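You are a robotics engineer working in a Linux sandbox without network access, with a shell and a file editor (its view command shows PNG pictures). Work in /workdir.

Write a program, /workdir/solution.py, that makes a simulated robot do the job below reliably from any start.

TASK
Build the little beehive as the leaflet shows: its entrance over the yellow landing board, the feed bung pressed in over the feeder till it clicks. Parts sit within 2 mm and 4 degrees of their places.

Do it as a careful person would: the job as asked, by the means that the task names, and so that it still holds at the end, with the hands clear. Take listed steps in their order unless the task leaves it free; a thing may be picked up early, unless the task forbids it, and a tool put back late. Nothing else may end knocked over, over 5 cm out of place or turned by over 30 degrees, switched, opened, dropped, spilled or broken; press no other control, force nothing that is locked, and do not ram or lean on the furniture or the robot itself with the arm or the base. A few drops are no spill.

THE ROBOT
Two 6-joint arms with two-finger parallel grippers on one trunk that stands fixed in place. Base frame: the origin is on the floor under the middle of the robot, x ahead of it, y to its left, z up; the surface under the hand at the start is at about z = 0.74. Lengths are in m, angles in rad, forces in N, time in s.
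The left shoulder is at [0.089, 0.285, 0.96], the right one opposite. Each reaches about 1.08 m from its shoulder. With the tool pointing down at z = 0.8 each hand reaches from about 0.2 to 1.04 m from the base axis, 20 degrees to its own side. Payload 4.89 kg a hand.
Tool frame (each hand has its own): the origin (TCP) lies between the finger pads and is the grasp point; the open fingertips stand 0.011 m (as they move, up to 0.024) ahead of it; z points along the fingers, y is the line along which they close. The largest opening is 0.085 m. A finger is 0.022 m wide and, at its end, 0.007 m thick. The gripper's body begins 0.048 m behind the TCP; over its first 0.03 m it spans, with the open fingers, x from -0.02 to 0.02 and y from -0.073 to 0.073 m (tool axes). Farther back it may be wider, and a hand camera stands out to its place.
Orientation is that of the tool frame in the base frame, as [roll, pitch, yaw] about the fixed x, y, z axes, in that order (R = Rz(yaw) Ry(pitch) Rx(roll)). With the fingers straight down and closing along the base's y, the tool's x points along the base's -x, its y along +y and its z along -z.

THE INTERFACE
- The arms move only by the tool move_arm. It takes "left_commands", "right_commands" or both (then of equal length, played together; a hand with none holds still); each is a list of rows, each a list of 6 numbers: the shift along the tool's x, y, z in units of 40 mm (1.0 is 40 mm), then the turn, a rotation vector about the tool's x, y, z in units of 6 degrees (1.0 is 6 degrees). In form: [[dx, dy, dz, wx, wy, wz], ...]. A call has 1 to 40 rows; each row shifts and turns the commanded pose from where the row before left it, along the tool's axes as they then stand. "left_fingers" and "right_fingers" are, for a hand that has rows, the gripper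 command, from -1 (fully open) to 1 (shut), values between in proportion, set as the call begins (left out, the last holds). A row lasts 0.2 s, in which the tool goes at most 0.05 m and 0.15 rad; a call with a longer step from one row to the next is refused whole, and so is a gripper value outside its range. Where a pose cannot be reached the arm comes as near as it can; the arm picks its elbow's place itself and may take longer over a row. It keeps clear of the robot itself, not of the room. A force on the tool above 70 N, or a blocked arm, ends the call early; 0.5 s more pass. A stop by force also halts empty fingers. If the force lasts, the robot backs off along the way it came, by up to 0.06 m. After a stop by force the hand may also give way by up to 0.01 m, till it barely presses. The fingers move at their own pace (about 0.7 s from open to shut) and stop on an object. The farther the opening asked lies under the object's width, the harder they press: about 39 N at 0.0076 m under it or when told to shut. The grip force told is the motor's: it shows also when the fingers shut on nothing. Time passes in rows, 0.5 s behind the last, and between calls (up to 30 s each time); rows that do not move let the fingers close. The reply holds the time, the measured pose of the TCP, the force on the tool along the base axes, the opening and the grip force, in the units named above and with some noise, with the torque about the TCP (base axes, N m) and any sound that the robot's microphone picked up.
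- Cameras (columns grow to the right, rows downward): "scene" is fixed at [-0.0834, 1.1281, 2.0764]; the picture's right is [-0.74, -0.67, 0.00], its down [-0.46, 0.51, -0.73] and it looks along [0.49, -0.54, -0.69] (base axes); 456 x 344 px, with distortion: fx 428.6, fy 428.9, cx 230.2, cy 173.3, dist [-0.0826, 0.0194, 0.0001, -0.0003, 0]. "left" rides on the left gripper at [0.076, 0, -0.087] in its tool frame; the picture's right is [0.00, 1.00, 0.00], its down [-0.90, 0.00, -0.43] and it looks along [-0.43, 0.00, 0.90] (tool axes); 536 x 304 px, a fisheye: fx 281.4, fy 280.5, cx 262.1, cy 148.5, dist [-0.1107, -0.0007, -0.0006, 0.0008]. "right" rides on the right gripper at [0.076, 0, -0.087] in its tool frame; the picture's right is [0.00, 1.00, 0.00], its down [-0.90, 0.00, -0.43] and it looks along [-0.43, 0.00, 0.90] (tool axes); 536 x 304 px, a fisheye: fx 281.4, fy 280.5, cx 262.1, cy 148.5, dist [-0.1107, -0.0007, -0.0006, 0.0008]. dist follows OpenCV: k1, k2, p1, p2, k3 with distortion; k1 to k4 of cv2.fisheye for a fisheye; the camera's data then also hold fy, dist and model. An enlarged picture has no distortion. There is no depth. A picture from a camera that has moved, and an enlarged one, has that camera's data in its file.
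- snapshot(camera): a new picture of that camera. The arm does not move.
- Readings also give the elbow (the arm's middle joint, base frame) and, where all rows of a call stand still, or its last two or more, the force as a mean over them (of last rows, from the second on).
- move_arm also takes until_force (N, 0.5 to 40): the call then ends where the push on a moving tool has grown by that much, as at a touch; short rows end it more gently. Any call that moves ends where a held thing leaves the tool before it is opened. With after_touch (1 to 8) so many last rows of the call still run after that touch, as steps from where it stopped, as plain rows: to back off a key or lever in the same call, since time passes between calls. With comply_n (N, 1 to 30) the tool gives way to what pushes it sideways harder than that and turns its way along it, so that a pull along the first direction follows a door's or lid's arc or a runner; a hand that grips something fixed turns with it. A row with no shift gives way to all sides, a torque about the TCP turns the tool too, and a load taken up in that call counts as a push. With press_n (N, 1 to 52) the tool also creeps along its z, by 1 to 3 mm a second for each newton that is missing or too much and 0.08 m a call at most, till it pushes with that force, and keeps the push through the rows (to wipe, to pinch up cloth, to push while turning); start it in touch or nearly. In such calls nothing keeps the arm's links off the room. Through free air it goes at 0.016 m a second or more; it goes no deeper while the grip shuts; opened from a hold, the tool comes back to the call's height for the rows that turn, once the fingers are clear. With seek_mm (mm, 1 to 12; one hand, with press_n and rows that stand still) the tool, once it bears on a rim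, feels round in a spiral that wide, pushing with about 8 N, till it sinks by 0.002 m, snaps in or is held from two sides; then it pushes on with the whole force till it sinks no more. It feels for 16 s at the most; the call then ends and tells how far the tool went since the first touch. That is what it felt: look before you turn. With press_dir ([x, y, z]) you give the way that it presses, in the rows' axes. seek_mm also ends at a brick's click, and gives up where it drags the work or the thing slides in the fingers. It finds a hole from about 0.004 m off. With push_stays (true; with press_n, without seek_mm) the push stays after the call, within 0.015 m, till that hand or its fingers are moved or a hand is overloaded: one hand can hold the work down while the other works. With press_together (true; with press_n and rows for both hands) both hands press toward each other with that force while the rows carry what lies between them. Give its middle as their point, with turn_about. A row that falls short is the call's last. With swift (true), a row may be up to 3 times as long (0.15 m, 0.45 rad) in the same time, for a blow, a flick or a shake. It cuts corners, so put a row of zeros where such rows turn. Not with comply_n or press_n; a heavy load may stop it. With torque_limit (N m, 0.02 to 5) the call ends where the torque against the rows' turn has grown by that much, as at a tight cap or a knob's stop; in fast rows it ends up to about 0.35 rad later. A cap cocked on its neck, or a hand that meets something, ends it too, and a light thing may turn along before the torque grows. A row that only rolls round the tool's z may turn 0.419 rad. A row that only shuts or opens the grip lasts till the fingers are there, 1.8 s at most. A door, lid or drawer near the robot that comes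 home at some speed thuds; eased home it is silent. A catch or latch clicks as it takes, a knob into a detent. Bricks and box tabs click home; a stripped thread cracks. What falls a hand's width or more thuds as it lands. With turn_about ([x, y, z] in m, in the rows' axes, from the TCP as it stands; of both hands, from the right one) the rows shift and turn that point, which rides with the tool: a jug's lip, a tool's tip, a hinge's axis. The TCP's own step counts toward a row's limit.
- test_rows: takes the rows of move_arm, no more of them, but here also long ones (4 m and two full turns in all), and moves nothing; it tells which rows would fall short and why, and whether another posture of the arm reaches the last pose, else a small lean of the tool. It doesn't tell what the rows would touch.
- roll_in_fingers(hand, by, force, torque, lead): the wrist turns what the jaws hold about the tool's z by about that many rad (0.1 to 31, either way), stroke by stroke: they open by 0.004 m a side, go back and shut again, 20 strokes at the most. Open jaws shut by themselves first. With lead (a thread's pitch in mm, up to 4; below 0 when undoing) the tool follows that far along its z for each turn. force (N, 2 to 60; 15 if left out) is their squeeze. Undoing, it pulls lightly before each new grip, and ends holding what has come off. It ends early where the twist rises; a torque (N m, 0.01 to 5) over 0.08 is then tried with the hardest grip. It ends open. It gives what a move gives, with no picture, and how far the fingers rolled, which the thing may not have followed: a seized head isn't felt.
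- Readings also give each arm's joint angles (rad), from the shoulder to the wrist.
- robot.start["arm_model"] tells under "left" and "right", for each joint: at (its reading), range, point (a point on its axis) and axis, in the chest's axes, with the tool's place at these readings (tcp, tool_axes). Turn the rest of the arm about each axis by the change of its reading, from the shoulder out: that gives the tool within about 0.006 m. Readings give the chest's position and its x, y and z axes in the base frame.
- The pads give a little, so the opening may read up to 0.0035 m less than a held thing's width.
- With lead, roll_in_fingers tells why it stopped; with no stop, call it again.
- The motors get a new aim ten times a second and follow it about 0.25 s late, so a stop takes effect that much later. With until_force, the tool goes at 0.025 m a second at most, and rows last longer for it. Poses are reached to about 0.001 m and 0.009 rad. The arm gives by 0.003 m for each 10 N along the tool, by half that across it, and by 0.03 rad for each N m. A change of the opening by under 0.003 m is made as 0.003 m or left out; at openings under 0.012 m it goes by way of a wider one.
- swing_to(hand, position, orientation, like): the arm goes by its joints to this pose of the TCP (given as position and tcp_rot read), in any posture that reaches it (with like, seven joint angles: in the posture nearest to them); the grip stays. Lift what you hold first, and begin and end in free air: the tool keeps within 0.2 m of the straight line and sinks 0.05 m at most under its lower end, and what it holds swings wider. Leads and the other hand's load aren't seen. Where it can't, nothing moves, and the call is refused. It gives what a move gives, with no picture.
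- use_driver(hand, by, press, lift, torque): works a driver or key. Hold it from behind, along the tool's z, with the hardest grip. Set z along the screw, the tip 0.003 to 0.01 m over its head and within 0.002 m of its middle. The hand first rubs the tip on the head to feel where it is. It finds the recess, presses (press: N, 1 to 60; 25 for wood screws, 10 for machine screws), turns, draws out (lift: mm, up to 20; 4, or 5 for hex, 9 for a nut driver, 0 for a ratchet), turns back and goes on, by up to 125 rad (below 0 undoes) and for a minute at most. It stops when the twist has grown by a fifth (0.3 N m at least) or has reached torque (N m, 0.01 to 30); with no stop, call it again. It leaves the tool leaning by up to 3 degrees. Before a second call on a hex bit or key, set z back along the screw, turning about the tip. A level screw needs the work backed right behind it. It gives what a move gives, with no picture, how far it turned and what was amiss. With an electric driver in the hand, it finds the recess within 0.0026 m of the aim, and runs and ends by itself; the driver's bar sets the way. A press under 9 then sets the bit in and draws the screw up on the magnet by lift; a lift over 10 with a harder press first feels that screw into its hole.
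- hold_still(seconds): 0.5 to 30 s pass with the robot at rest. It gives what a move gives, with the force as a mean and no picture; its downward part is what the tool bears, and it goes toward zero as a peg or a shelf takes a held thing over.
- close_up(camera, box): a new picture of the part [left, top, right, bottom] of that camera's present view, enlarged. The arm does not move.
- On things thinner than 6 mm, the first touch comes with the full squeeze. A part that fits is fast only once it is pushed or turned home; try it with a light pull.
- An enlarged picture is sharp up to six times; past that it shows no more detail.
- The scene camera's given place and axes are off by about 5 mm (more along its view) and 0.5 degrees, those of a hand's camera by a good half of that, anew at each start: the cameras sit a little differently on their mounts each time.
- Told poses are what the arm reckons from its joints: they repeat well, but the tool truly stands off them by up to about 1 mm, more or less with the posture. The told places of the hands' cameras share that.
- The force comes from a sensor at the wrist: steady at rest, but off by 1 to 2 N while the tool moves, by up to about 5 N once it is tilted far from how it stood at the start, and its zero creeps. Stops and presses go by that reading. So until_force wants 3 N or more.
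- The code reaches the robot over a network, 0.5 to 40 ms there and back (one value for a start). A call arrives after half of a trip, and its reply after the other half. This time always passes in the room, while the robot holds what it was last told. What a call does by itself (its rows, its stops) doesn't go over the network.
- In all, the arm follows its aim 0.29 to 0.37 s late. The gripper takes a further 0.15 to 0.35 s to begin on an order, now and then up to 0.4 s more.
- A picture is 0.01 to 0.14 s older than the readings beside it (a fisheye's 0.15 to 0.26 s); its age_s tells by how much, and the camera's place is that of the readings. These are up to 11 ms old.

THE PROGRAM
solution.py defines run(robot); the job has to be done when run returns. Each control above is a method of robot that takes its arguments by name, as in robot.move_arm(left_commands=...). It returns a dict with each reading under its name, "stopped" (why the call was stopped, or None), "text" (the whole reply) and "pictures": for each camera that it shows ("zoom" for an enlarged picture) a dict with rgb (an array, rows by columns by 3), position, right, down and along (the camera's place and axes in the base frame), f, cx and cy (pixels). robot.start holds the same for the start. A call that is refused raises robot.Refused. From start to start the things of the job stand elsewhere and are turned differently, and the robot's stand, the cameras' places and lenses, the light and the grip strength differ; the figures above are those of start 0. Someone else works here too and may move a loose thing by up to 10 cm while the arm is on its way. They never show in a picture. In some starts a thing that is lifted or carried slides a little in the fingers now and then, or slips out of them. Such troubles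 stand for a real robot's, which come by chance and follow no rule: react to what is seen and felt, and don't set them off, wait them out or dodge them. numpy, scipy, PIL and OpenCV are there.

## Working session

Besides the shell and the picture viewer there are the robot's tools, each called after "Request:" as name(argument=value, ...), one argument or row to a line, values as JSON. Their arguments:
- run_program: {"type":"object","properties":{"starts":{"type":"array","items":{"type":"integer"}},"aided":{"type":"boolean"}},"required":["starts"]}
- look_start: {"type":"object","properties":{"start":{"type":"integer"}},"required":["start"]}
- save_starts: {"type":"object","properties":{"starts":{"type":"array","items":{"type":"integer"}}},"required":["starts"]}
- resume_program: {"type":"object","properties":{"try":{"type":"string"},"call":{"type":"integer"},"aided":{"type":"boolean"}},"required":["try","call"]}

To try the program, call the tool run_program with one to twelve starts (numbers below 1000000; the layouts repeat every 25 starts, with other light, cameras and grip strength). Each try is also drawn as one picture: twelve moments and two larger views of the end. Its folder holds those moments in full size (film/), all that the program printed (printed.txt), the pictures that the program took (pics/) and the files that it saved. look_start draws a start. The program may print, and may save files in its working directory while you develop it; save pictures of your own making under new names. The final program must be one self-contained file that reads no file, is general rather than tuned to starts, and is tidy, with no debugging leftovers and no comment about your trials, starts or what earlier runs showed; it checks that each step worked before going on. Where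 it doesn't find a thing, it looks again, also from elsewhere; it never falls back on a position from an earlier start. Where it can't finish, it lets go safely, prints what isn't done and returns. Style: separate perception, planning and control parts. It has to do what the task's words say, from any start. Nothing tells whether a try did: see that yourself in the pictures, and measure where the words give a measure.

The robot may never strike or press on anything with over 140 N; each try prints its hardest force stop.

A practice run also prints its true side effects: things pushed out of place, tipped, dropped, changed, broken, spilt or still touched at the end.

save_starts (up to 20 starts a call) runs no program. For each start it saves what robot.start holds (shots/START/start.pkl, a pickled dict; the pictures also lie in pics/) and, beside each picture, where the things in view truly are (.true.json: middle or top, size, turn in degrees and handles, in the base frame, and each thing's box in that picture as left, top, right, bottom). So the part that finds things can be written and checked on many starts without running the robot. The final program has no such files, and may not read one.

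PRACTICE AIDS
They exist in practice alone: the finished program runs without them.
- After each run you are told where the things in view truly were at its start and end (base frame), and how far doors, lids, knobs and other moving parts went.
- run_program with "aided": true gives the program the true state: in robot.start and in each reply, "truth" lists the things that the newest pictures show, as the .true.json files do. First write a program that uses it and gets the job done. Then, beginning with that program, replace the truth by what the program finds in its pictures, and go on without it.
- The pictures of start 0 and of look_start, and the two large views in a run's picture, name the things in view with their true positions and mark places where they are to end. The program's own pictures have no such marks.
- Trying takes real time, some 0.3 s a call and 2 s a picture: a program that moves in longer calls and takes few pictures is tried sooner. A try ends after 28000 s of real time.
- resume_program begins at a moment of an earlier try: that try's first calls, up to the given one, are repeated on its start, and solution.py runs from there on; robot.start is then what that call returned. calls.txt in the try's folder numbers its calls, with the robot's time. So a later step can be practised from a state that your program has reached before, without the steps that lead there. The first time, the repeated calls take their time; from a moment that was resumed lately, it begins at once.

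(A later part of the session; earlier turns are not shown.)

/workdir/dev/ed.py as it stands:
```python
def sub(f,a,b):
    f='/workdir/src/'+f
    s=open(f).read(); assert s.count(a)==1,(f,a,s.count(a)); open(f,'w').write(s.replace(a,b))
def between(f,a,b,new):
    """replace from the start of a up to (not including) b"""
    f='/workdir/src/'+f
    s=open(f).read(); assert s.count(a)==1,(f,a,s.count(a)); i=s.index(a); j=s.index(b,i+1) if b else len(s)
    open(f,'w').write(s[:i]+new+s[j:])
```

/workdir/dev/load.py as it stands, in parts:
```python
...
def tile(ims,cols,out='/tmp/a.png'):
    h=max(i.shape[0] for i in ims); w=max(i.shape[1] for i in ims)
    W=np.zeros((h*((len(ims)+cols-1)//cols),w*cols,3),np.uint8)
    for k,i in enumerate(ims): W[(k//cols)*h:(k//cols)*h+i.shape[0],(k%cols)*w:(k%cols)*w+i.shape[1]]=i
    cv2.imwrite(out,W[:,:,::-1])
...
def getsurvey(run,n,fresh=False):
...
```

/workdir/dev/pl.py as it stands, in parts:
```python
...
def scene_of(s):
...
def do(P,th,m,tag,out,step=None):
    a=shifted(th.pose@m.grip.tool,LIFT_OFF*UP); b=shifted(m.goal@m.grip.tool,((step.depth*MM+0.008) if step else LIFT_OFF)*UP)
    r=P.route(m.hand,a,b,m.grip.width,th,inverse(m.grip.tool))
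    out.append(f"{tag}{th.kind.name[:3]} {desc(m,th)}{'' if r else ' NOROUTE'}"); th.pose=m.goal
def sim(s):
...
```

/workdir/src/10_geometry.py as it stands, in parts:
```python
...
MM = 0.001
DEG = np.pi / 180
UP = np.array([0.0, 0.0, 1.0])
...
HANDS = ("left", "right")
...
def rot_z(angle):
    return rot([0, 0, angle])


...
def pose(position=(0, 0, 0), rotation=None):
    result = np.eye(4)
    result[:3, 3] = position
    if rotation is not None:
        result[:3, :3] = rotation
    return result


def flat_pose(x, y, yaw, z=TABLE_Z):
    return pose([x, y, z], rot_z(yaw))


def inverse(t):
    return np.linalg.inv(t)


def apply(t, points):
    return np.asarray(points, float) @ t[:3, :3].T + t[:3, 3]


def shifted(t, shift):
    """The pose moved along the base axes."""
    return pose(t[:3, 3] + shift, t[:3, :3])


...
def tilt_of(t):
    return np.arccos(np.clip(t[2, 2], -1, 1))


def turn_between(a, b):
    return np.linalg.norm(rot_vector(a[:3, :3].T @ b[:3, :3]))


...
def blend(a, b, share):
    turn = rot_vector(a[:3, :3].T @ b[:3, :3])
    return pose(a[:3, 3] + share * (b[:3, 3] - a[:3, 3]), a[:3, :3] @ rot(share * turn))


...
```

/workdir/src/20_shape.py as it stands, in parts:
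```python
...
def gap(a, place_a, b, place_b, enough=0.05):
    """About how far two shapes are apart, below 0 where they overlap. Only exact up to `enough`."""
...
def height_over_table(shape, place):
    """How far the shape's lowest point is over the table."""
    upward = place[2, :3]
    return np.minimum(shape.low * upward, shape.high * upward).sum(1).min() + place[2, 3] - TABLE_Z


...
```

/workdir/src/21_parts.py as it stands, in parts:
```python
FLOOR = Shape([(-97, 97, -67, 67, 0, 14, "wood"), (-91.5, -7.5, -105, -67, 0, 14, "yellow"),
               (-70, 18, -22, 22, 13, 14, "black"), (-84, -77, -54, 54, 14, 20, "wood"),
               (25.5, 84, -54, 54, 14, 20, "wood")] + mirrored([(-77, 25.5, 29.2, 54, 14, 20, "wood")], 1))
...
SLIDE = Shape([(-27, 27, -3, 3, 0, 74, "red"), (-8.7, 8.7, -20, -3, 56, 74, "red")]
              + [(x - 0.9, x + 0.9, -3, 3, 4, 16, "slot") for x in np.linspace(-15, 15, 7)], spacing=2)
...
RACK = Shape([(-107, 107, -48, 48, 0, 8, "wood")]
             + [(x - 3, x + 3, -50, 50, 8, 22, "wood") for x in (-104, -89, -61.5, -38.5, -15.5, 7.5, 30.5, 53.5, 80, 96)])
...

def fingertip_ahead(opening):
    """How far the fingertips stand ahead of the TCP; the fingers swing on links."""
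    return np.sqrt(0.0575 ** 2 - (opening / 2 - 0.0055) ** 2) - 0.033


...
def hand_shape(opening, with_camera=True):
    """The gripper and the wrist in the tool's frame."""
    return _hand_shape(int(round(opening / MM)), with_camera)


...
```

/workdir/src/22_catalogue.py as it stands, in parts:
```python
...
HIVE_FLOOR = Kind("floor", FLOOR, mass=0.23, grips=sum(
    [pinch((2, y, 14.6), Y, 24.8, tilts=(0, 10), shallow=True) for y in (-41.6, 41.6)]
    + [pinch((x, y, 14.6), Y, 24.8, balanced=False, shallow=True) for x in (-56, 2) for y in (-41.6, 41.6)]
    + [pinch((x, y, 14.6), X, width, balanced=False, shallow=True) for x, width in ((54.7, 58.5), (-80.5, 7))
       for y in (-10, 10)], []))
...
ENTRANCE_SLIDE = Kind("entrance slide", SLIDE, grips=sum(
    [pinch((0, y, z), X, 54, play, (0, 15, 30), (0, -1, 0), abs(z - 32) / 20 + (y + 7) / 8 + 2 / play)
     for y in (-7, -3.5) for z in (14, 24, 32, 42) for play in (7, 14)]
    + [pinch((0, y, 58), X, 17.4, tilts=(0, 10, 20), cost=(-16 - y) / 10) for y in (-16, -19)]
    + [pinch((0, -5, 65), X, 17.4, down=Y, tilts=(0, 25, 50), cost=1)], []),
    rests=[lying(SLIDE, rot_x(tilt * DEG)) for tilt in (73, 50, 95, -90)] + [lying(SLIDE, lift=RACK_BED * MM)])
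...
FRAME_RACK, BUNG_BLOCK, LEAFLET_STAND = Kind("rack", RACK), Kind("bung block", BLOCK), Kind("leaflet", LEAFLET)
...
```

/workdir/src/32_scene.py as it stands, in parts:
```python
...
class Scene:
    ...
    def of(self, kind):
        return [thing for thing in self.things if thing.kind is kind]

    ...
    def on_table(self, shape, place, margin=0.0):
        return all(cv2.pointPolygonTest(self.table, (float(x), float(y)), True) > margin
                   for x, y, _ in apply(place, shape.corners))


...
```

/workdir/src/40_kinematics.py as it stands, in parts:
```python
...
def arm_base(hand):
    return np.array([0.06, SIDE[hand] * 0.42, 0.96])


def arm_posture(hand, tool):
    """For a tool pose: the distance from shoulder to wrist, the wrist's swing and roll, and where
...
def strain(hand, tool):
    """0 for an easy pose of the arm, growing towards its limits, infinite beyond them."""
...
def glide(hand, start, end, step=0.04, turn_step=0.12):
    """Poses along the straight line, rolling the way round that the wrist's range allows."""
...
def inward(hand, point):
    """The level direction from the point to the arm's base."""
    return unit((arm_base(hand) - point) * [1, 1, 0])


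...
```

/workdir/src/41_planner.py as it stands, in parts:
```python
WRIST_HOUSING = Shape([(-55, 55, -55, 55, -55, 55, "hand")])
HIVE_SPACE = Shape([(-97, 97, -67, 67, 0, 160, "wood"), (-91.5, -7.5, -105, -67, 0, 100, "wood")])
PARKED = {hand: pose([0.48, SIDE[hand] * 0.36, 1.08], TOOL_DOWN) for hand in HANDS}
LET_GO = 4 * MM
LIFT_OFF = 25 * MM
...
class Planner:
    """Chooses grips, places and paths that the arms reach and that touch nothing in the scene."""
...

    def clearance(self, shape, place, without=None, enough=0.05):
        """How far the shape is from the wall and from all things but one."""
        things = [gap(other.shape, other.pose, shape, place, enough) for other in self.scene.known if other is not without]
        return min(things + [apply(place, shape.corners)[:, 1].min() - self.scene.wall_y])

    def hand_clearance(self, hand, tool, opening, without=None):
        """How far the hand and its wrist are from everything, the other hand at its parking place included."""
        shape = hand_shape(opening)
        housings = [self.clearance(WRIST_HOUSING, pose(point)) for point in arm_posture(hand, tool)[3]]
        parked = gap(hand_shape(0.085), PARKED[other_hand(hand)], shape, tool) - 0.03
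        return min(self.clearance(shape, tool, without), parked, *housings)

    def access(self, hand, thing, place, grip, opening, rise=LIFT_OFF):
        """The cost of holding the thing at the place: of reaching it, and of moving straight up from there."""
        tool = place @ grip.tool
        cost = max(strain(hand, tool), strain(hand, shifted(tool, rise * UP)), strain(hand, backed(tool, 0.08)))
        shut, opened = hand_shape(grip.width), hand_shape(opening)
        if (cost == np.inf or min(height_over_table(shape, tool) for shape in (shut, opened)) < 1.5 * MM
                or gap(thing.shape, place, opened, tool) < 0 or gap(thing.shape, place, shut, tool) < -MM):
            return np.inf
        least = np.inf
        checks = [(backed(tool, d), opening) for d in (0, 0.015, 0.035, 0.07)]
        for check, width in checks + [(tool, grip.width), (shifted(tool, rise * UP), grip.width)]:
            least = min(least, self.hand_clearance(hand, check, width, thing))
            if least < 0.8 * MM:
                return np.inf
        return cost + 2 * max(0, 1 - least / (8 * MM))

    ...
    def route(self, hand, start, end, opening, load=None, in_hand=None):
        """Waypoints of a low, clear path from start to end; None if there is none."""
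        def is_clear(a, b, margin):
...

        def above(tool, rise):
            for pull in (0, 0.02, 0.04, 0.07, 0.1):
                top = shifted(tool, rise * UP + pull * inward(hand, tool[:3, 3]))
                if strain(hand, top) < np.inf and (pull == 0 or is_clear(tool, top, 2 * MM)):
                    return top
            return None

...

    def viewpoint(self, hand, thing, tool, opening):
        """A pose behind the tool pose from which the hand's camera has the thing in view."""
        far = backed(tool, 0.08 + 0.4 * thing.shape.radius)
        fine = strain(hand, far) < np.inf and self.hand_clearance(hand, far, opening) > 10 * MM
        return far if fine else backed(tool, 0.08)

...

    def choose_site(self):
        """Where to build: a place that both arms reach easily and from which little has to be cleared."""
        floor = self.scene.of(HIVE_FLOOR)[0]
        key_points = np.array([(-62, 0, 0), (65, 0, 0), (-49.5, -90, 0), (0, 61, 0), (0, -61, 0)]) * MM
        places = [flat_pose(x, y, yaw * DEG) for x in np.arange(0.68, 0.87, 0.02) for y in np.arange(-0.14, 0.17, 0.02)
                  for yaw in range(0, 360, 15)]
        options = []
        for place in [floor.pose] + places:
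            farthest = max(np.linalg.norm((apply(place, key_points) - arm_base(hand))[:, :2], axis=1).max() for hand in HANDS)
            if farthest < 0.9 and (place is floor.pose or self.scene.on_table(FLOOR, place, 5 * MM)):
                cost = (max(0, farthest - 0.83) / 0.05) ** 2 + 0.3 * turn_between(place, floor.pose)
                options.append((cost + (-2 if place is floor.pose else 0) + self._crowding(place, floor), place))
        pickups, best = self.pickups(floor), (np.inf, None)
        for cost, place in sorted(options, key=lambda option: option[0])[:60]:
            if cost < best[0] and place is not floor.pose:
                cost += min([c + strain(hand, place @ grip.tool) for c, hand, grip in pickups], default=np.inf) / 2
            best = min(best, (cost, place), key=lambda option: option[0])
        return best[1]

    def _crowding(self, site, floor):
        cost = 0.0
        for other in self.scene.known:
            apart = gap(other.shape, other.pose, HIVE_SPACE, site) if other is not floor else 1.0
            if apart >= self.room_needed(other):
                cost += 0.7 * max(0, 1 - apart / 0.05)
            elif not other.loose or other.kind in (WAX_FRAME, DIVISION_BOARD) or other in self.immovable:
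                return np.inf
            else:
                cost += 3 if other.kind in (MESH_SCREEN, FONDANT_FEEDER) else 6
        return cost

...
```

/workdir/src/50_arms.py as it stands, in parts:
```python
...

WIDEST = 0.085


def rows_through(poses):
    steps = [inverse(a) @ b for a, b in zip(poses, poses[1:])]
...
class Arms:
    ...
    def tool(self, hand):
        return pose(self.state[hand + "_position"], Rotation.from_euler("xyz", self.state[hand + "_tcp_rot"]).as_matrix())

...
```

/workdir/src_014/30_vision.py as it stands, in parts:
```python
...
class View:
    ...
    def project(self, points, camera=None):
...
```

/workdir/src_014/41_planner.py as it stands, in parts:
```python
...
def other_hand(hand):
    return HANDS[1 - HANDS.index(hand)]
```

```bash
cd /workdir/dev; cat > /tmp/t1.py <<'EOF'
import sys; sys.path.insert(0,'/workdir/dev')
import pl
from pl import *
def do(P,th,m,tag,out,step=None):
    a=shifted(th.pose@m.grip.tool,LIFT_OFF*UP); b=shifted(m.goal@m.grip.tool,((step.depth*MM+0.018) if step else LIFT_OFF)*UP)
    r=P.route(m.hand,a,b,m.grip.width,th,inverse(m.grip.tool))
    if not r:
        print(th.kind.name,m.hand,a[:3,3].round(3),b[:3,3].round(3),'along',a[:3,2].round(2),b[:3,2].round(2))
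        for nm,t in (('a',a),('b',b)):
            for rise in (0,0.02,0.045,0.075,0.11,0.15):
                u=shifted(t,rise*UP)
                print(nm,rise,np.round(arm_posture(m.hand,u)[:3],3),round(strain(m.hand,u),2),round(P.hand_clearance(m.hand,u,m.grip.width,th),3),round(P.clearance(th.shape,u@inverse(m.grip.tool),th),3))
        for u in glide(m.hand,shifted(a,0.11*UP),shifted(b,0.075*UP))[::2]:
            print('  ',u[:3,3].round(2),np.round(arm_posture(m.hand,u)[:3],3),round(strain(m.hand,u),2),round(P.hand_clearance(m.hand,u,m.grip.width,th),3),round(P.clearance(th.shape,u@inverse(m.grip.tool),th),3))
        raise StopIteration
    th.pose=m.goal; out.append('')
pl.do=do
for s in map(int,sys.argv[1:]):
    try: pl.sim(s); print(s,'ok')
    except StopIteration: pass
EOF
(python3 /tmp/t1.py 10 14 > /tmp/p1.txt 2>&1 &) ; python3 /tmp/t1.py 11 23; sleep 3; cat /tmp/p1.txt
```

```text
entrance slide right [ 0.673 -0.035  0.992] [0.847 0.011 0.905] along [-0.24  0.66 -0.71] [ 0.  0. -1.]
a 0 [0.638 0.809 1.268] 0.58 0.068 0.067
a 0.02 [0.645 0.809 1.268] 0.58 0.088 0.087
a 0.045 [0.655 0.809 1.268] 0.58 0.113 0.112
a 0.075 [0.668 0.809 1.268] 0.58 0.143 0.142
a 0.11 [0.684 0.809 1.268] 0.58 0.178 0.177
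a 0.15 [0.705 0.809 1.268] 0.58 0.183 0.217
b 0 [0.809 1.571 0.351] 1.47 0.017 0.001
b 0.02 [0.813 1.571 0.351] 1.78 0.037 0.001
b 0.045 [0.82  1.571 0.351] inf 0.062 0.004
b 0.075 [0.829 1.571 0.351] inf 0.092 0.034
b 0.11 [0.841 1.571 0.351] inf 0.127 0.069
b 0.15 [0.856 1.571 0.351] inf 0.164 0.109
   [ 0.69 -0.03  1.09] [0.706 0.872 1.181] 0.49 0.167 0.162
   [ 0.72 -0.02  1.07] [0.743 1.    1.022] 0.33 0.148 0.135
   [ 0.75 -0.02  1.05] [0.775 1.131 0.874] 0.33 0.131 0.109
   [ 0.77 -0.01  1.03] [0.799 1.262 0.73 ] 1.03 0.117 0.085
   [ 0.8  -0.    1.01] [0.816 1.39  0.584] inf 0.106 0.063
   [0.83 0.01 0.99] [0.826 1.513 0.431] inf 0.096 0.044
entrance slide right [ 0.673 -0.035  0.992] [0.827 0.031 0.905] along [-0.24  0.66 -0.71] [ 0.  0. -1.]
a 0 [0.638 0.809 1.268] 0.58 0.068 0.067
a 0.02 [0.645 0.809 1.268] 0.58 0.088 0.087
a 0.045 [0.655 0.809 1.268] 0.58 0.113 0.112
a 0.075 [0.668 0.809 1.268] 0.58 0.143 0.142
a 0.11 [0.684 0.809 1.268] 0.58 0.178 0.177
a 0.15 [0.705 0.809 1.268] 0.58 0.183 0.217
b 0 [0.801 1.571 0.38 ] 1.06 0.017 0.001
b 0.02 [0.806 1.571 0.38 ] 1.33 0.037 0.001
b 0.045 [0.813 1.571 0.38 ] 1.75 0.062 0.004
b 0.075 [0.822 1.571 0.38 ] inf 0.092 0.034
b 0.11 [0.834 1.571 0.38 ] inf 0.121 0.069
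b 0.15 [0.849 1.571 0.38 ] inf 0.149 0.109
   [ 0.69 -0.03  1.09] [0.705 0.871 1.184] 0.49 0.167 0.162
   [ 0.71 -0.02  1.07] [0.741 0.999 1.031] 0.33 0.148 0.135
   [ 0.74 -0.01  1.05] [0.77  1.129 0.888] 0.26 0.131 0.109
   [0.76 0.   1.03] [0.793 1.259 0.748] 0.78 0.117 0.085
   [0.79 0.01 1.01] [0.809 1.388 0.607] 1.55 0.106 0.063
   [0.81 0.03 0.99] [0.819 1.512 0.458] inf 0.096 0.044
mesh screen right [0.777 0.013 0.795] [ 0.695 -0.45   0.795] along [ 0.  0. -1.] [ 0.  0. -1.]
a 0 [0.731 1.571 2.076] 0.0 0.037 0.019
a 0.02 [0.733 1.571 2.076] 0.0 0.051 0.019
a 0.045 [0.737 1.571 2.076] 0.0 0.056 0.04
a 0.075 [0.743 1.571 2.076] 0.0 0.058 0.052
a 0.11 [0.751 1.571 2.076] 0.0 0.078 0.052
a 0.15 [0.762 1.571 2.076] 0.0 0.085 0.079
b 0 [0.527 1.571 1.433] 0.0 0.004 0.045
b 0.02 [0.53  1.571 1.433] 0.0 0.004 0.045
b 0.045 [0.536 1.571 1.433] 0.0 0.004 0.045
b 0.075 [0.543 1.571 1.433] 0.0 0.004 0.065
b 0.11 [0.554 1.571 1.433] 0.0 0.004 0.1
b 0.15 [0.569 1.571 1.433] 0.0 0.004 0.106
   [ 0.77 -0.03  0.9 ] [0.725 1.571 2.034] 0.0 0.09 0.074
   [ 0.76 -0.1   0.9 ] [0.678 1.571 1.944] 0.0 0.056 0.096
   [ 0.74 -0.18  0.89] [0.635 1.571 1.845] 0.0 0.094 0.09
   [ 0.73 -0.26  0.89] [0.599 1.571 1.736] 0.0 0.086 0.081
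   [ 0.72 -0.33  0.88] [0.571 1.571 1.619] 0.0 0.08 0.074
   [ 0.7  -0.41  0.87] [0.55  1.571 1.496] 0.0 0.035 0.068
entrance slide right [ 0.66  -0.034  0.996] [0.81  0.067 0.905] along [ 0.    0.61 -0.79] [ 0.  0. -1.]
a 0 [0.575 0.927 1.784] 0.41 0.077 0.065
a 0.02 [0.582 0.927 1.784] 0.41 0.097 0.085
a 0.045 [0.593 0.927 1.784] 0.41 0.122 0.11
a 0.075 [0.607 0.927 1.784] 0.41 0.152 0.14
a 0.11 [0.624 0.927 1.784] 0.41 0.187 0.175
a 0.15 [0.646 0.927 1.784] 0.41 0.192 0.215
b 0 [ 0.806  1.571 -1.146] 1.3 0.017 0.001
b 0.02 [ 0.81   1.571 -1.146] 1.59 0.037 0.001
b 0.045 [ 0.817  1.571 -1.146] inf 0.062 0.004
b 0.075 [ 0.826  1.571 -1.146] inf 0.092 0.034
b 0.11 [ 0.838  1.571 -1.146] inf 0.125 0.069
b 0.15 [ 0.853  1.571 -1.146] inf 0.154 0.109
   [ 0.67 -0.03  1.1 ] [0.637 0.922 1.649] 0.42 0.18 0.169
   [ 0.68 -0.02  1.09] [0.664 0.927 1.384] 0.41 0.166 0.157
   [ 0.69 -0.02  1.08] [0.693 0.949 1.129] 0.39 0.155 0.145
   [ 0.7  -0.01  1.07] [0.721 0.987 0.887] 0.34 0.144 0.133
   [ 0.71 -0.    1.06] [0.747 1.037 0.658] 0.28 0.135 0.121
   [0.72 0.01 1.06] [0.771 1.096 0.441] 0.3 0.127 0.11
   [0.73 0.01 1.05] [0.792 1.161 0.235] 0.81 0.12 0.098
   [0.74 0.02 1.04] [0.809 1.229 0.037] 1.61 0.115 0.088
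   [0.75 0.03 1.03] [ 0.822  1.298 -0.157] inf 0.11 0.077
   [0.77 0.04 1.02] [ 0.83   1.365 -0.35 ] inf 0.106 0.067
   [0.78 0.04 1.01] [ 0.835  1.428 -0.543] inf 0.103 0.058
   [0.79 0.05 1.  ] [ 0.835  1.485 -0.739] inf 0.1 0.05
   [0.8  0.06 0.99] [ 0.832  1.534 -0.939] inf 0.096 0.042
   [0.81 0.07 0.98] [ 0.826  1.571 -1.146] inf 0.092 0.034
```

```bash
cd /workdir/dev; cat > /tmp/e2.py <<'EOF'
import sys; sys.path.insert(0,'/workdir/dev')
from ed import *
F='41_planner.py'
between(F,'    def clearance(','    def access(','''    def clearance(self, shape, place, without=None, enough=0.05):
        """How far the shape is from all things but one. Below 0 also where it comes near the wall."""
        if apply(place, shape.corners)[:, 1].min() < self.scene.wall_y:
            return -1.0
        return min(gap(other.shape, other.pose, shape, place, enough) for other in self.scene.known if other is not without)

    def hand_clearance(self, hand, tool, opening, without=None):
        """How far the hand and its wrist are from everything. Below 0 also near the other hand's parking place."""
        shape = hand_shape(opening)
        if gap(hand_shape(WIDEST), PARKED[other_hand(hand)], shape, tool) < 0.035:
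            return -1.0
        housings = [self.clearance(WRIST_HOUSING, pose(point)) for point in arm_posture(hand, tool)[3]]
        return min(self.clearance(shape, tool, without), *housings)

''')
sub('50_arms.py','WIDEST = 0.085\n\n\n','\n')
sub('21_parts.py','''def fingertip_ahead(opening):''','''WIDEST = 0.085


def fingertip_ahead(opening):''')
s=open('/workdir/dev/pl.py').read()
s=s.replace("b=shifted(m.goal@m.grip.tool,((step.depth*MM+0.008) if step else LIFT_OFF)*UP)","b=shifted(m.goal@m.grip.tool,((step.depth*MM+0.018)*UP+P.site[:3,:3]@np.multiply(step.stand_off,MM)) if step else LIFT_OFF*UP)")
open('/workdir/dev/pl.py','w').write(s)
EOF
python3 /tmp/e2.py; sed -n 1,8p ../src/50_arms.py; (python3 pl.py 10 11 > /tmp/p1.txt 2>&1 &) ; python3 pl.py 14 23; sleep 5; cat /tmp/p1.txt
```

```text
# ======================================================================================
# Control: the arms
# ======================================================================================


def rows_through(poses):
    steps = [inverse(a) @ b for a, b in zip(poses, poses[1:])]
    return [np.r_[s[:3, 3] / 0.04, rot_vector(s[:3, :3]) / (6 * DEG)].tolist() for s in steps]
14 | 36s | site [ 0.76 -0.02] 180 | aside mes l0:0.0[0.7 0.2] | flo l10:1.6 | mes l0:0.8 | bod l15:1.9 | over l2:4.5 | ent r38:3.2 NOROUTE | div l0:0.3 | fee l0:0.6 | wax l0:2.3d3 | wax l0:1.9 | wax l15:3.6d10 | cro r0:0.3 | fee r0:1.3 | cel r0:1.5 | roo r15:1.8
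23 | 32s | site [0.74 0.08] 90 | aside mes r15:2.3[ 0.75 -0.45] | aside fee r0:2.3[ 0.9  -0.42] | flo l10:2.1 | mes r15:1.6 | bod l0:0.8 | over l17:4.2 | ent r45:3.2 NOROUTE | div l0:0.0 | fee r10:1.3 | wax l0:2.0d3 | wax l0:1.4 | wax l0:2.7d10 | cro l0:1.1 | fee r15:2.2 | cel r0:1.3 | roo r30:3.5
10 | 36s | site [0.72 0.08] 90 | aside mes r0:0.0[ 0.7  -0.45] | aside fee r0:0.4[ 0.87 -0.42] | flo l10:2.7 | mes r0:0.5 | bod l0:0.2 | over l17:3.5 | ent r45:2.5 | div l0:0.0 | fee r10:0.9 | wax l0:2.0d3 | wax l0:1.4 | wax l0:2.8d10 | cro r0:0.9 | fee r15:1.8 | cel r0:1.3 | roo r15:1.2
11 | 33s | site [0.76 0.06] 90 | aside mes r0:0.8[ 0.85 -0.42] | flo l10:2.7 | mes r0:0.6 | bod l0:0.6 | over l17:4.5 | ent r45:3.5 NOROUTE | div l0:0.0 | fee l0:0.6 | wax l0:2.0d3 | wax l0:1.4 | wax l0:2.8d10 | cro l0:0.7 | fee r15:1.9 | cel r0:1.3 | roo r15:0.9
```

```bash
cd /workdir/dev; cat > /tmp/e3.py <<'EOF'
import sys; sys.path.insert(0,'/workdir/dev')
from ed import *
F='41_planner.py'
between(F,'        def above(tool, rise):','    def viewpoint(','''        def above(tool):
            for rise in (0, 0.02, 0.045, 0.075, 0.11, 0.15, 0.2):
                for pull in (0, 0.02, 0.04, 0.07, 0.1):
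                    top = shifted(tool, rise * UP + pull * inward(hand, tool[:3, 3]))
                    if strain(hand, top) < np.inf and (pull == 0 or is_clear(tool, top, 2 * MM)):
                        yield rise, top
                        break

        def beside(tool):
            for heading, length in itertools.product(np.arange(-105, 106, 15) * DEG, (0.08, 0.16)):
                aside = shifted(tool, length * rot_z(heading) @ inward(hand, tool[:3, 3]))
                if is_clear(tool, aside, 4 * MM):
                    yield length, aside

        def join(firsts, lasts, margin):
            firsts, lasts = ([(cost, tool) for cost, tool in ends if is_clear(tool, tool, margin)] for ends in (firsts, lasts))
            for (_, a), (_, b) in sorted(itertools.product(firsts, lasts), key=lambda pair: pair[0][0] + pair[1][0])[:60]:
                middle = blend(a, b, 0.5)
                for via in ([], [shifted(middle, 0.08 * inward(hand, middle[:3, 3]))]):
                    if all(is_clear(p, q, margin) for p, q in zip([a] + via, via + [b])):
                        return [a] + via + [b, end]
            return None

        over_start, over_end = list(above(start)), list(above(end))
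        for margin in (15 * MM, 6 * MM) if load else (40 * MM, 15 * MM, 6 * MM):
            way = join(over_start, over_end, margin)
            if way:
                return way
        return join(over_start, beside(end), 6 * MM) or join(beside(start), over_end, 6 * MM)

''')
between(F,'    def choose_site(','    def _crowding(','''    def choose_site(self):
        """Where to build: a place that both arms reach easily and from which little has to be cleared."""
        floor = self.scene.of(HIVE_FLOOR)[0]
        places = [flat_pose(x, y, yaw * DEG) for x in np.arange(0.68, 0.87, 0.02) for y in np.arange(-0.14, 0.17, 0.02)
                  for yaw in range(0, 360, 15)]
        options = []
        for place in [floor.pose] + places:
            reach = np.max([np.linalg.norm((apply(place, WORK_POINTS) - arm_base(hand))[:, :2], axis=1) for hand in HANDS], axis=0)
            if reach.max() < 0.9 and (place is floor.pose or self.scene.on_table(FLOOR, place, 5 * MM)):
                cost = (max(0, reach.max() - 0.83) / 0.05) ** 2 + (max(0, reach[0] - 0.85) / 0.025) ** 2
                cost += -2 if place is floor.pose else 0.3 * turn_between(place, floor.pose)
                options.append((cost + self._crowding(place, floor), place))
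        pickups, best = self.pickups(floor), (np.inf, None)
        for cost, place in sorted(options, key=lambda option: option[0])[:60]:
            if cost < best[0] and place is not floor.pose:
                cost += min([c + strain(hand, place @ grip.tool) for c, hand, grip in pickups], default=np.inf) / 2
            best = min(best, (cost, place), key=lambda option: option[0])
        return best[1]

''')
sub(F,'PARKED = {','''# Where the hands work on the hive. The first point is the entrance slide's, which is held upright and high.
WORK_POINTS = np.array([(-49.5, -90, 0), (-62, 0, 0), (65, 0, 0), (0, 61, 0), (0, -61, 0)]) * MM
PARKED = {''')
EOF
python3 /tmp/e3.py; (python3 pl.py 0 1 2 3 4 5 6 7 8 9 10 11 12 > /tmp/p1.txt 2>&1 &) ; timeout 560 python3 pl.py 13 14 15 16 17 18 19 20 21 22 23 24; sleep 10; cat /tmp/p1.txt
```

```text
13 | 22s | site [0.72 0.  ] 0 | aside mes r0:0.0[ 0.85 -0.47] | flo r10:1.2 | mes r0:0.7 | bod l0:1.5 | over l17:1.8 | ent r50:0.5 | div l0:0.3 | fee l10:2.1 | wax l0:2.3d3 | wax l0:1.7 | wax l0:3.0d10 | cro r0:0.3 | fee r0:1.3 | cel r0:1.4 | roo r0:0.3
14 | 28s | site [0.76 0.  ] -90 | aside mes r15:0.6[0.7  0.23] | aside fee l0:0.3[0.67 0.38] | flo l0:1.2 | mes r15:1.1 | bod l15:1.2 | over l2:2.0 | ent r42:0.4 | div l0:0.1 | fee l10:0.7 | wax l0:2.0d3 | wax l0:1.4 | wax l0:2.8d10 | cro r0:0.0 | fee r0:1.3 | cel r0:1.4 | roo r15:2.1
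15 | 34s | site [0.74 0.04] 0 | aside fee l0:0.0[0.67 0.45] | flo r0:1.0 | mes l0:0.7 | bod l15:1.0 | over l40:2.0 | ent r50:0.3 | div l0:0.3 | fee l0:0.3 | wax l0:2.3d3 | wax l0:1.6 | wax l0:3.0d10 | cro r0:0.3 | fee r15:1.8 | cel r0:1.3 | roo r0:0.3
16 | 35s | site [0.78 0.  ] -60 | aside fee l0:0.0[0.77 0.45] | flo l0:0.3 | mes l0:0.6 | bod l0:0.9 | over l17:2.0 | ent r50:0.7 | div r0:0.1 | fee l10:0.9 | wax l0:2.2d3 | wax l0:1.5 | wax l0:2.8d10 | cro r0:0.2 | fee r0:1.3 | cel r0:1.3 | roo r0:0.3
17 | 40s | site [0.7  0.04] -90 | aside fee l0:0.0[0.75 0.48] | flo r0:0.0 | mes l0:0.5 | drag(4.1) l30:2.3 120 | bod l15:0.8 | over l17:1.8 | ent r50:0.4 | div l0:0.1 | fee l0:0.5 | wax l0:2.1d3 | wax l0:1.5 | wax l0:2.8d10 | cro r0:0.0 | fee r0:1.3 | cel r0:1.3 | roo r0:0.0
18 | 45s | site [0.76 0.  ] 0 | aside mes r0:0.0[ 0.87 -0.42] | aside fee l0:0.0[0.85 0.43] | flo l10:1.4 | mes r0:0.8 | bod l15:1.8 | over l5:2.6 | ent r50:0.7 | div l0:0.6 | fee l10:0.3 | wax l0:2.3d3 | wax l0:1.7 | wax l0:3.1d10 | cro r0:0.3 | fee r15:1.8 | cel r0:1.3 | roo r15:1.1
19 | 50s | site [0.76 0.  ] 0 | aside mes r0:0.0[ 0.87 -0.5 ] | aside fee l0:0.0[0.7  0.43] | flo r0:0.9 | mes r0:0.8 | drag(None) l30:2.3 140 | bod l15:2.3 | over l17:2.2 | ent r50:0.8 | div l0:0.6 | fee l10:0.4 | wax l0:2.3d3 | wax l0:1.7 | wax l0:3.1d10 | cro r0:0.3 | fee r15:1.8 | cel r0:2.6 | roo r15:0.5
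20 | 38s | site [ 0.7  -0.04] 0 | aside mes l0:0.0[0.64 0.5 ] | flo r10:1.6 | mes l0:0.5 | bod l0:0.3 | over l2:3.5 | ent r42:0.5 | div l0:0.3 | fee r0:0.6 | wax l0:2.3d3 | wax l0:1.7 | wax l0:3.0d10 | cro r0:0.3 | fee r0:1.2 | cel r0:1.3 | roo r0:0.4
21 | 32s | site [ 0.68 -0.1 ] 0 | aside cro r30:2.0[ 0.7  -0.45] | flo l0:0.4 | mes l0:0.7 | bod l0:0.0 | over l17:2.0 | ent r50:0.7 | div l0:0.4 | fee l10:0.6 | wax l0:2.3d3 | wax l0:1.7 | wax l0:3.1d10 | cro r30:1.8 | fee r0:1.3 | cel l0:1.3 | roo r0:0.3
22 | 34s | dragfloor r15:1.6 80 | site [0.74 0.02] 0 | aside fee l0:0.0[0.77 0.45] | flo l0:0.4 | mes r0:0.8 | bod l0:0.5 | over l2:4.3 | ent r42:0.4 | div l0:0.3 | fee l10:0.4 | wax l0:2.3d3 | wax l0:1.7 | wax l0:3.1d10 | cro r0:0.3 | fee r15:1.7 | cel r0:1.3 | roo r15:2.3 | bung block
23 | 38s | site [0.74 0.08] 90 | aside mes r15:2.3[ 0.75 -0.45] | aside fee r0:2.3[ 0.9  -0.42] | flo l10:2.1 | mes r15:1.6 | bod l0:0.8 | over l17:4.2 | ent r45:3.2 | div l0:0.0 | fee r10:1.3 | wax l0:2.0d3 | wax l0:1.4 | wax l0:2.7d10 | cro l0:1.1 | fee r15:2.2 | cel r0:1.3 | roo r30:3.5
24 | 31s | dragfloor l15:1.5 60 | site [0.78 0.  ] -90 | aside mes r0:0.0[ 0.72 -0.55] | aside fee l0:0.0[0.85 0.45] | aside fee r0:0.0[ 0.87 -0.45] | flo r0:0.2 | mes r0:0.5 | bod l15:1.2 | over l17:2.1 | ent r50:0.5 | div l0:0.5 | fee l10:0.7 | wax l0:2.1d3 | wax l0:1.4 | wax l0:2.8d10 | cro r0:0.0 | fee r0:1.3 | cel r15:1.8 | roo r0:1.1
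0 | 49s | site [0.72 0.08] -90 | aside fee l0:0.0[0.85 0.28] | flo l10:2.0 | mes r0:0.8 | bod l0:0.4 | over l17:2.0 | ent r50:0.6 | div l0:0.0 | fee l0:0.3 | wax l0:2.0d3 | wax l0:1.4 | wax l0:2.8d10 | cro l0:0.0 | fee r0:1.3 | cel l0:1.7 | roo r0:0.1
1 | 31s | site [0.76 0.04] 0 | NOASIDE mesh screen | aside fee r0:0.0[ 0.85 -0.45] | flo l0:1.4 | bod l0:0.6 | over l17:1.8 | ent r50:0.4 | div l0:0.3 | fee r10:0.7 | wax l0:2.3d3 | wax l0:1.7 | wax l0:3.1d10 | cro r0:0.5 | fee r15:1.8 | cel r0:1.3 | roo r15:0.9
2 | 32s | site [0.78 0.  ] -75 | aside fee r0:0.0[ 0.85 -0.55] | flo l0:1.3 | mes l0:0.6 | bod l15:1.2 | over l17:1.9 | ent r50:0.5 | div r15:0.5 | fee r0:0.6 | wax l0:2.2d3 | wax l0:1.4 | wax l0:2.8d10 | cro r0:0.1 | fee r0:1.3 | cel r0:1.5 | roo r0:0.7
3 | 38s | site [ 0.74 -0.04] 0 | aside mes r0:0.0[ 0.87 -0.45] | aside fee l0:0.0[0.87 0.35] | flo l0:0.3 | mes r0:0.5 | bod l15:3.1 | over l2:3.0 | ent r42:0.7 | div l0:0.7 | fee l10:0.4 | wax l0:2.3d3 | wax l0:1.7 | wax l0:3.0d10 | cro r0:0.3 | fee r0:1.3 | cel r0:1.3 | roo r0:0.3
4 | 38s | site [0.68 0.1 ] 90 | aside mes l30:2.0[0.92 0.5 ] | aside fee r10:0.3[ 0.82 -0.4 ] | flo l0:0.1 | mes l0:0.8 | bod l0:0.3 | FAIL entrance slide | div l0:0.0 | fee r10:0.9 | wax l0:2.0d3 | wax l0:1.4 | wax l0:2.8d10 | cro l0:0.7 | fee r0:1.6 | cel l0:1.3 | roo r0:0.0
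5 | 30s | site [0.68 0.04] 90 | aside fee l0:0.0[0.85 0.4 ] | flo r0:0.1 | mes l0:0.5 | bod l0:0.5 | over l13:3.6 | ent r35:1.1 | div l0:0.0 | fee l0:0.4 | wax l0:2.0d3 | wax l0:1.4 | wax l0:2.8d10 | cro r0:0.9 | fee r0:1.3 | cel r0:1.2 | roo r0:0.1 | bung block
6 | 35s | dragfloor r30:3.6 120 | site [0.78 0.  ] 0 | aside mes r0:0.0[ 0.85 -0.55] | aside fee r10:0.9[ 0.72 -0.57] | flo l10:1.8 | mes r0:0.6 | bod l0:0.8 | over l17:1.9 | ent r50:0.5 | div l15:0.9 | fee r10:1.1 | wax l0:2.4d3 | wax l0:1.7 | wax l0:3.1d10 | cro r0:0.5 | fee r15:1.7 | cel r0:1.3 | roo r15:1.1
7 | 33s | site [ 0.74 -0.02] -150 | aside mes r0:0.0[ 0.67 -0.55] | flo r0:1.6 | mes r0:0.6 | bod l15:0.8 | over l17:1.8 | ent r50:0.5 | div l0:0.3 | fee l0:0.5 | wax l0:2.3d3 | wax l0:1.7 | wax l0:3.1d10 | cro r0:0.2 | fee r0:1.3 | cel r0:1.3 | roo r0:0.2
8 | 41s | site [0.76 0.  ] 0 | NOASIDE mesh screen | aside fee l0:0.0[0.82 0.45] | flo l0:0.7 | bod l0:0.5 | over l17:1.8 | ent r50:0.4 | div l0:0.6 | fee l10:0.4 | wax l0:2.3d3 | wax l0:1.7 | wax l0:3.1d10 | cro r0:0.3 | fee r15:1.8 | cel r0:1.7 | roo r0:0.5
9 | 45s | site [0.7  0.04] 0 | aside mes r15:0.7[ 0.8  -0.55] | aside fee r0:0.0[ 0.9  -0.45] | flo l0:0.4 | mes r15:1.3 | bod l0:0.7 | over l17:2.0 | ent r50:0.6 | div l0:0.2 | fee r10:0.4 | wax l0:2.2d3 | wax l0:1.6 | wax l0:3.0d10 | cro r0:0.3 | fee r0:1.3 | cel r0:1.2 | roo r0:0.3
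10 | 39s | site [0.72 0.06] 90 | aside mes r0:0.0[ 0.7  -0.45] | aside fee r0:0.4[ 0.87 -0.42] | flo l10:2.7 | mes r0:0.5 | bod l0:0.2 | over l17:3.2 | ent r45:2.3 | div l0:0.0 | fee r10:0.8 | wax l0:2.0d3 | wax l0:1.4 | wax l0:2.8d10 | cro r0:0.9 | fee r0:1.7 | cel r0:1.3 | roo r15:1.2
```

```bash
cd /workdir/dev; cat /tmp/p1.txt | tail -2 | cut -c1-300; cat > /tmp/t2.py <<'EOF'
import sys; sys.path.insert(0,'/workdir/dev')
from pl import *
for s in range(25):
    sc=scene_of(s); P=Planner(sc)
    th=sc.of(ENTRANCE_SLIDE)[0]; r=sc.of(FRAME_RACK)[0]
    pk=P.pickups(th)
    print(s,th.pose[:3,3].round(3),'tilt',round(tilt_of(th.pose)/DEG),'x-axis z',th.pose[2,0].round(2),'low',round(height_over_table(SLIDE,th.pose)/MM,1),'gap rack',round(gap(RACK,r.pose,SLIDE,th.pose)/MM,1),len(pk),[(round(c,1),h,ENTRANCE_SLIDE.grips.index(g)) for c,h,g in pk[:3]])
EOF
python3 /tmp/t2.py; python3 - <<'EOF'
import sys; sys.path.insert(0,'/workdir/dev')
from load import *
vs,sc=getsurvey('016_start29',2)
th=sc.of(ENTRANCE_SLIDE)[0]
ims=[]
for v in sorted(vs,key=lambda v:np.linalg.norm(v.eye-th.pose[:3,3]))[:4]:
    p=v.project(apply(th.pose,th.shape.centre)).astype(int)
    im=np.pad(v.rgb,((80,80),(80,80),(0,0)))[p[1]:p[1]+160,p[0]:p[0]+160]
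    ims.append(cv2.resize(im,None,fx=3,fy=3,interpolation=cv2.INTER_CUBIC))
tile(ims,2)
EOF
```

```text
10 | 39s | site [0.72 0.06] 90 | aside mes r0:0.0[ 0.7  -0.45] | aside fee r0:0.4[ 0.87 -0.42] | flo l10:2.7 | mes r0:0.5 | bod l0:0.2 | over l17:3.2 | ent r45:2.3 | div l0:0.0 | fee r10:0.8 | wax l0:2.0d3 | wax l0:1.4 | wax l0:2.8d10 | cro r0:0.9 | fee r0:1.7 | cel r0:1.3 | roo r15:1.2
11 | 29s | site [0.68 0.06] 90 | aside mes r0:0.8[ 0.85 -0.42] | aside fee l0:0.3[0.67 0.48] | flo l10:2.7 | mes r0:0.6 | bod l0:0.4 | over l17:3.2 | ent r50:1.3 | div l0:0.0 | fee l0:0.3 | wax l0:2.0d3 | wax l0:1.4 | wax l0:2.8d10 | cro l0:0.7 | fee r0:1.4 | cel r0:1.3 | roo r15:0.9
0 [0.679 0.602 0.742] tilt 73 x-axis z 0.0 low -0.6 gap rack 82.7 124 [(np.float64(0.2), 'left', 50), (np.float64(0.2), 'left', 51), (np.float64(0.4), 'left', 40)]
1 [0.742 0.589 0.742] tilt 73 x-axis z 0.0 low -0.6 gap rack 85.4 124 [(np.float64(0.2), 'left', 50), (np.float64(0.2), 'left', 51), (np.float64(0.4), 'left', 40)]
2 [0.769 0.383 0.742] tilt 73 x-axis z 0.0 low -0.6 gap rack 37.2 4 [(np.float64(3.8), 'left', 152), (np.float64(3.8), 'left', 155), (np.float64(4.0), 'left', 142)]
3 [0.758 0.076 0.742] tilt 73 x-axis z 0.0 low -0.6 gap rack 24.4 0 []
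4 [0.68  0.505 0.767] tilt 95 x-axis z 0.0 low 0.3 gap rack -1.9 0 []
5 [1.001 0.309 0.742] tilt 73 x-axis z 0.0 low -0.6 gap rack 165.0 32 [(np.float64(1.7), 'left', 52), (np.float64(1.7), 'left', 55), (np.float64(1.8), 'left', 42)]
6 [0.735 0.464 0.742] tilt 73 x-axis z 0.0 low -0.6 gap rack 60.1 104 [(np.float64(0.1), 'left', 50), (np.float64(0.3), 'left', 40), (np.float64(0.6), 'left', 130)]
7 [0.821 0.461 0.742] tilt 73 x-axis z 0.0 low -0.6 gap rack 41.6 42 [(np.float64(0.1), 'left', 51), (np.float64(0.3), 'left', 41), (np.float64(0.6), 'left', 131)]
8 [0.661 0.463 0.742] tilt 73 x-axis z 0.0 low -0.6 gap rack 42.5 124 [(np.float64(0.2), 'left', 50), (np.float64(0.2), 'left', 51), (np.float64(0.3), 'left', 40)]
9 [0.789 0.516 0.742] tilt 73 x-axis z 0.0 low -0.6 gap rack 67.9 98 [(np.float64(0.2), 'left', 50), (np.float64(0.2), 'left', 51), (np.float64(0.3), 'left', 40)]
10 [0.809 0.564 0.742] tilt 73 x-axis z 0.0 low -0.6 gap rack 83.3 102 [(np.float64(0.2), 'left', 51), (np.float64(0.2), 'left', 50), (np.float64(0.3), 'left', 41)]
11 [0.787 0.425 0.742] tilt 73 x-axis z 0.0 low -0.6 gap rack 25.8 74 [(np.float64(0.2), 'left', 51), (np.float64(0.4), 'left', 41), (np.float64(0.6), 'left', 56)]
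12 [0.832 0.488 0.742] tilt 73 x-axis z 0.0 low -0.6 gap rack 53.9 94 [(np.float64(0.2), 'left', 50), (np.float64(0.2), 'left', 51), (np.float64(0.3), 'left', 40)]
13 [0.838 0.479 0.742] tilt 73 x-axis z 0.0 low -0.6 gap rack 69.4 84 [(np.float64(0.1), 'left', 51), (np.float64(0.3), 'left', 41), (np.float64(0.6), 'left', 131)]
14 [0.92  0.415 0.742] tilt 73 x-axis z 0.0 low -0.6 gap rack 29.8 58 [(np.float64(0.6), 'left', 59), (np.float64(0.8), 'left', 49), (np.float64(1.0), 'left', 39)]
15 [0.81  0.394 0.742] tilt 50 x-axis z 0.0 low -0.6 gap rack -0.7 88 [(np.float64(0.5), 'left', 51), (np.float64(0.6), 'left', 50), (np.float64(0.6), 'left', 41)]
16 [0.653 0.359 0.742] tilt 73 x-axis z 0.0 low -0.6 gap rack 12.6 80 [(np.float64(0.2), 'left', 51), (np.float64(0.3), 'left', 41), (np.float64(0.6), 'left', 56)]
17 [0.696 0.34  0.742] tilt 73 x-axis z 0.0 low -0.6 gap rack 72.4 78 [(np.float64(0.2), 'left', 51), (np.float64(0.3), 'left', 41), (np.float64(0.6), 'left', 56)]
18 [0.698 0.356 0.767] tilt 95 x-axis z 0.0 low 0.3 gap rack -1.3 84 [(np.float64(0.7), 'left', 70), (np.float64(0.7), 'left', 71), (np.float64(0.8), 'left', 60)]
19 [0.875 0.361 0.742] tilt 73 x-axis z 0.0 low -0.6 gap rack 63.0 124 [(np.float64(0.2), 'left', 50), (np.float64(0.2), 'left', 51), (np.float64(0.4), 'left', 40)]
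20 [0.702 0.41  0.742] tilt 73 x-axis z 0.0 low -0.6 gap rack 7.3 16 [(np.float64(1.9), 'left', 76), (np.float64(2.0), 'left', 70), (np.float64(2.1), 'left', 66)]
21 [0.635 0.573 0.742] tilt 73 x-axis z 0.0 low -0.6 gap rack 32.6 112 [(np.float64(0.2), 'left', 50), (np.float64(0.3), 'left', 40), (np.float64(0.5), 'left', 51)]
22 [0.709 0.406 0.742] tilt 73 x-axis z 0.0 low -0.6 gap rack 3.8 10 [(np.float64(2.9), 'left', 9), (np.float64(3.2), 'left', 89), (np.float64(3.5), 'left', 6)]
23 [0.742 0.607 0.742] tilt 73 x-axis z 0.0 low -0.6 gap rack 60.4 104 [(np.float64(0.1), 'left', 51), (np.float64(0.3), 'left', 41), (np.float64(0.6), 'left', 131)]
24 [0.732 0.392 0.742] tilt 73 x-axis z 0.0 low -0.6 gap rack 23.9 84 [(np.float64(0.2), 'left', 51), (np.float64(0.4), 'left', 41), (np.float64(0.6), 'left', 56)]Traceback (most recent call last):
  File "<stdin>", line 9, in <module>
cv2.error: OpenCV(4.12.0) /io/opencv/modules/imgproc/src/resize.cpp:4208: error: (-215:Assertion failed) !ssize.empty() in function 'resize'
```

View /tmp/a.png

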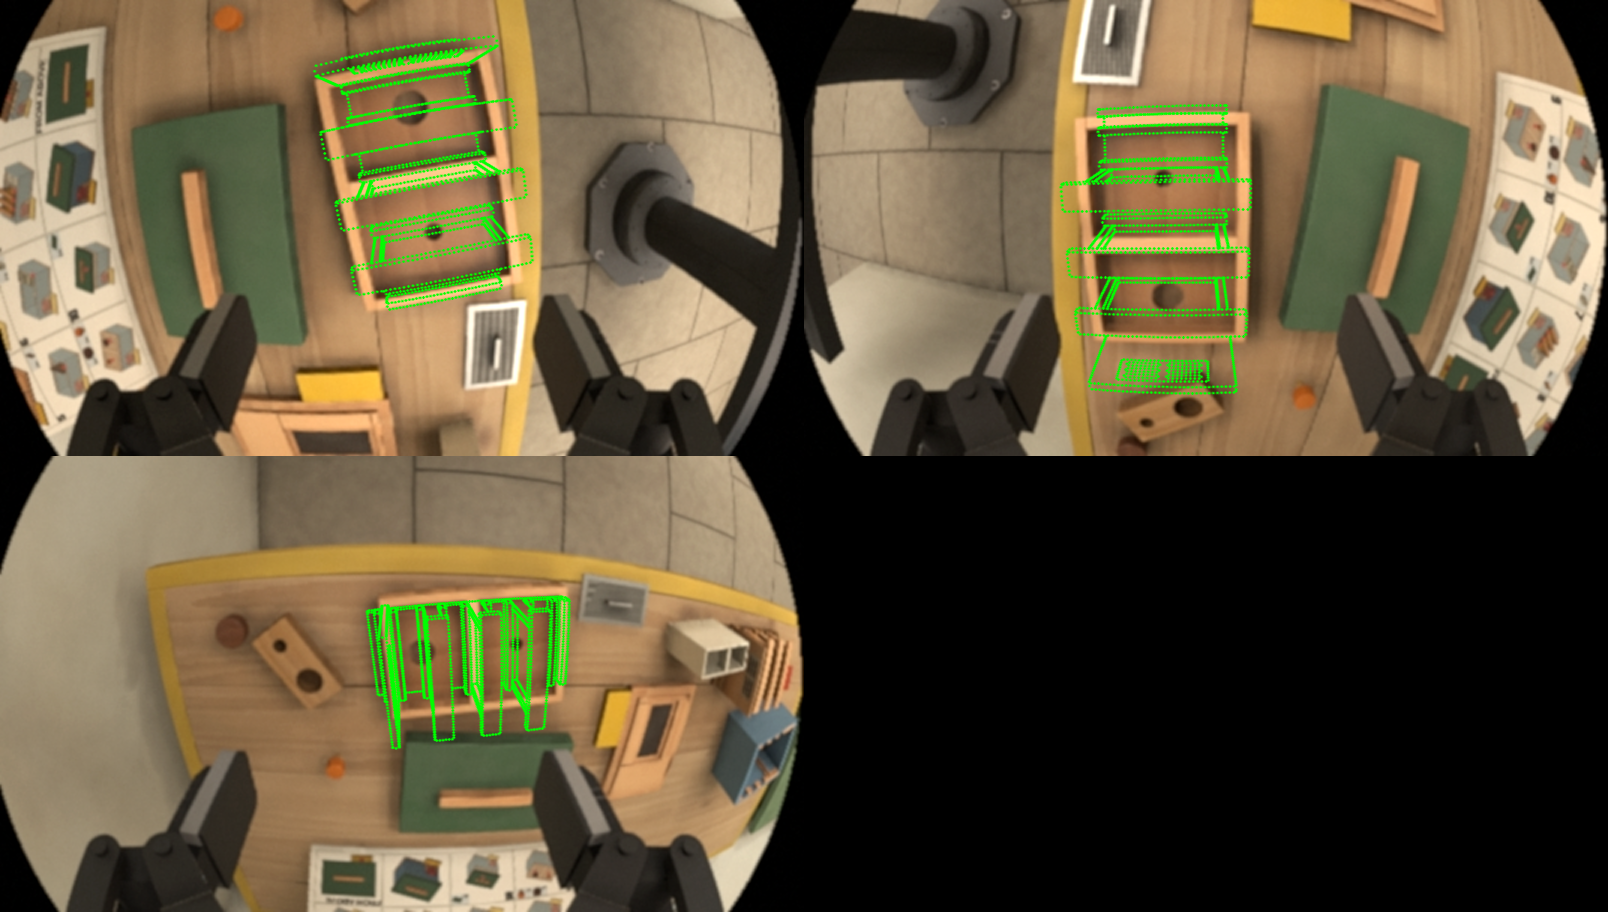

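```bash
cd /workdir/dev; python3 - <<'EOF'
import sys; sys.path.insert(0,'/workdir/dev')
from pl import *
import glob
ims=[]
for f in sorted(glob.glob('/workdir/runs/016_start29/f*.pkl')):
    d=pickle.load(open(f,'rb'))
    if d['kind']=='entrance slide': ims.append(cv2.imread(f.replace('.pkl','.jpg'))[:,:,::-1]); print(f)
tile(ims[:1],1)
sc=scene_of(4); P=Planner(sc); th=sc.of(ENTRANCE_SLIDE)[0]
print(th.pose.round(3)); r=sc.of(FRAME_RACK)[0]; print((inverse(r.pose)@th.pose).round(3))
res=[]
for k,g in enumerate(th.kind.grips):
    tool=th.pose@g.tool
    if strain('left',tool)<np.inf:
        cl=[(round(gap(o.shape,o.pose,hand_shape(g.opening),tool)/MM,1),o.kind.name) for o in sc.things if o is not th]
        res.append((min(cl),k,round(g.opening/MM),round(height_over_table(hand_shape(g.width),tool)/MM,1),round(gap(th.shape,th.pose,hand_shape(g.opening),tool)/MM,1)))
for x in sorted(res,reverse=True)[:14]: print(x)
EOF
```

```text
/workdir/runs/016_start29/f024.pkl
/workdir/runs/016_start29/f025.pkl
/workdir/runs/016_start29/f026.pkl
/workdir/runs/016_start29/f027.pkl
/workdir/runs/016_start29/f028.pkl
[[-0.788  0.054  0.613  0.68 ]
 [ 0.616  0.069  0.785  0.505]
 [ 0.     0.996 -0.087  0.767]
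 [ 0.     0.     0.     1.   ]]
[[-0.629 -0.068 -0.774 -0.092]
 [-0.777  0.055  0.627 -0.013]
 [ 0.     0.996 -0.087  0.027]
 [ 0.     0.     0.     1.   ]]
((np.float64(2.2), 'rack'), 95, 68, np.float64(21.4), np.float64(7.0))
((np.float64(2.2), 'rack'), 92, 68, np.float64(21.4), np.float64(7.0))
((np.float64(1.5), 'wax frame'), 99, 68, np.float64(21.2), np.float64(7.0))
((np.float64(1.5), 'wax frame'), 96, 68, np.float64(21.2), np.float64(7.0))
((np.float64(1.5), 'rack'), 119, 68, np.float64(20.3), np.float64(7.0))
((np.float64(1.5), 'rack'), 116, 68, np.float64(20.3), np.float64(7.0))
((np.float64(1.3), 'rack'), 115, 68, np.float64(20.5), np.float64(7.0))
((np.float64(1.3), 'rack'), 112, 68, np.float64(20.5), np.float64(7.0))
((np.float64(0.8), 'rack'), 139, 68, np.float64(19.6), np.float64(7.0))
((np.float64(0.8), 'rack'), 136, 68, np.float64(19.6), np.float64(7.0))
((np.float64(0.8), 'rack'), 131, 68, np.float64(19.5), np.float64(7.0))
((np.float64(0.8), 'rack'), 130, 68, np.float64(19.5), np.float64(7.0))
((np.float64(0.7), 'rack'), 85, 61, np.float64(21.4), np.float64(3.5))
((np.float64(0.7), 'rack'), 82, 61, np.float64(21.4), np.float64(3.5))
```

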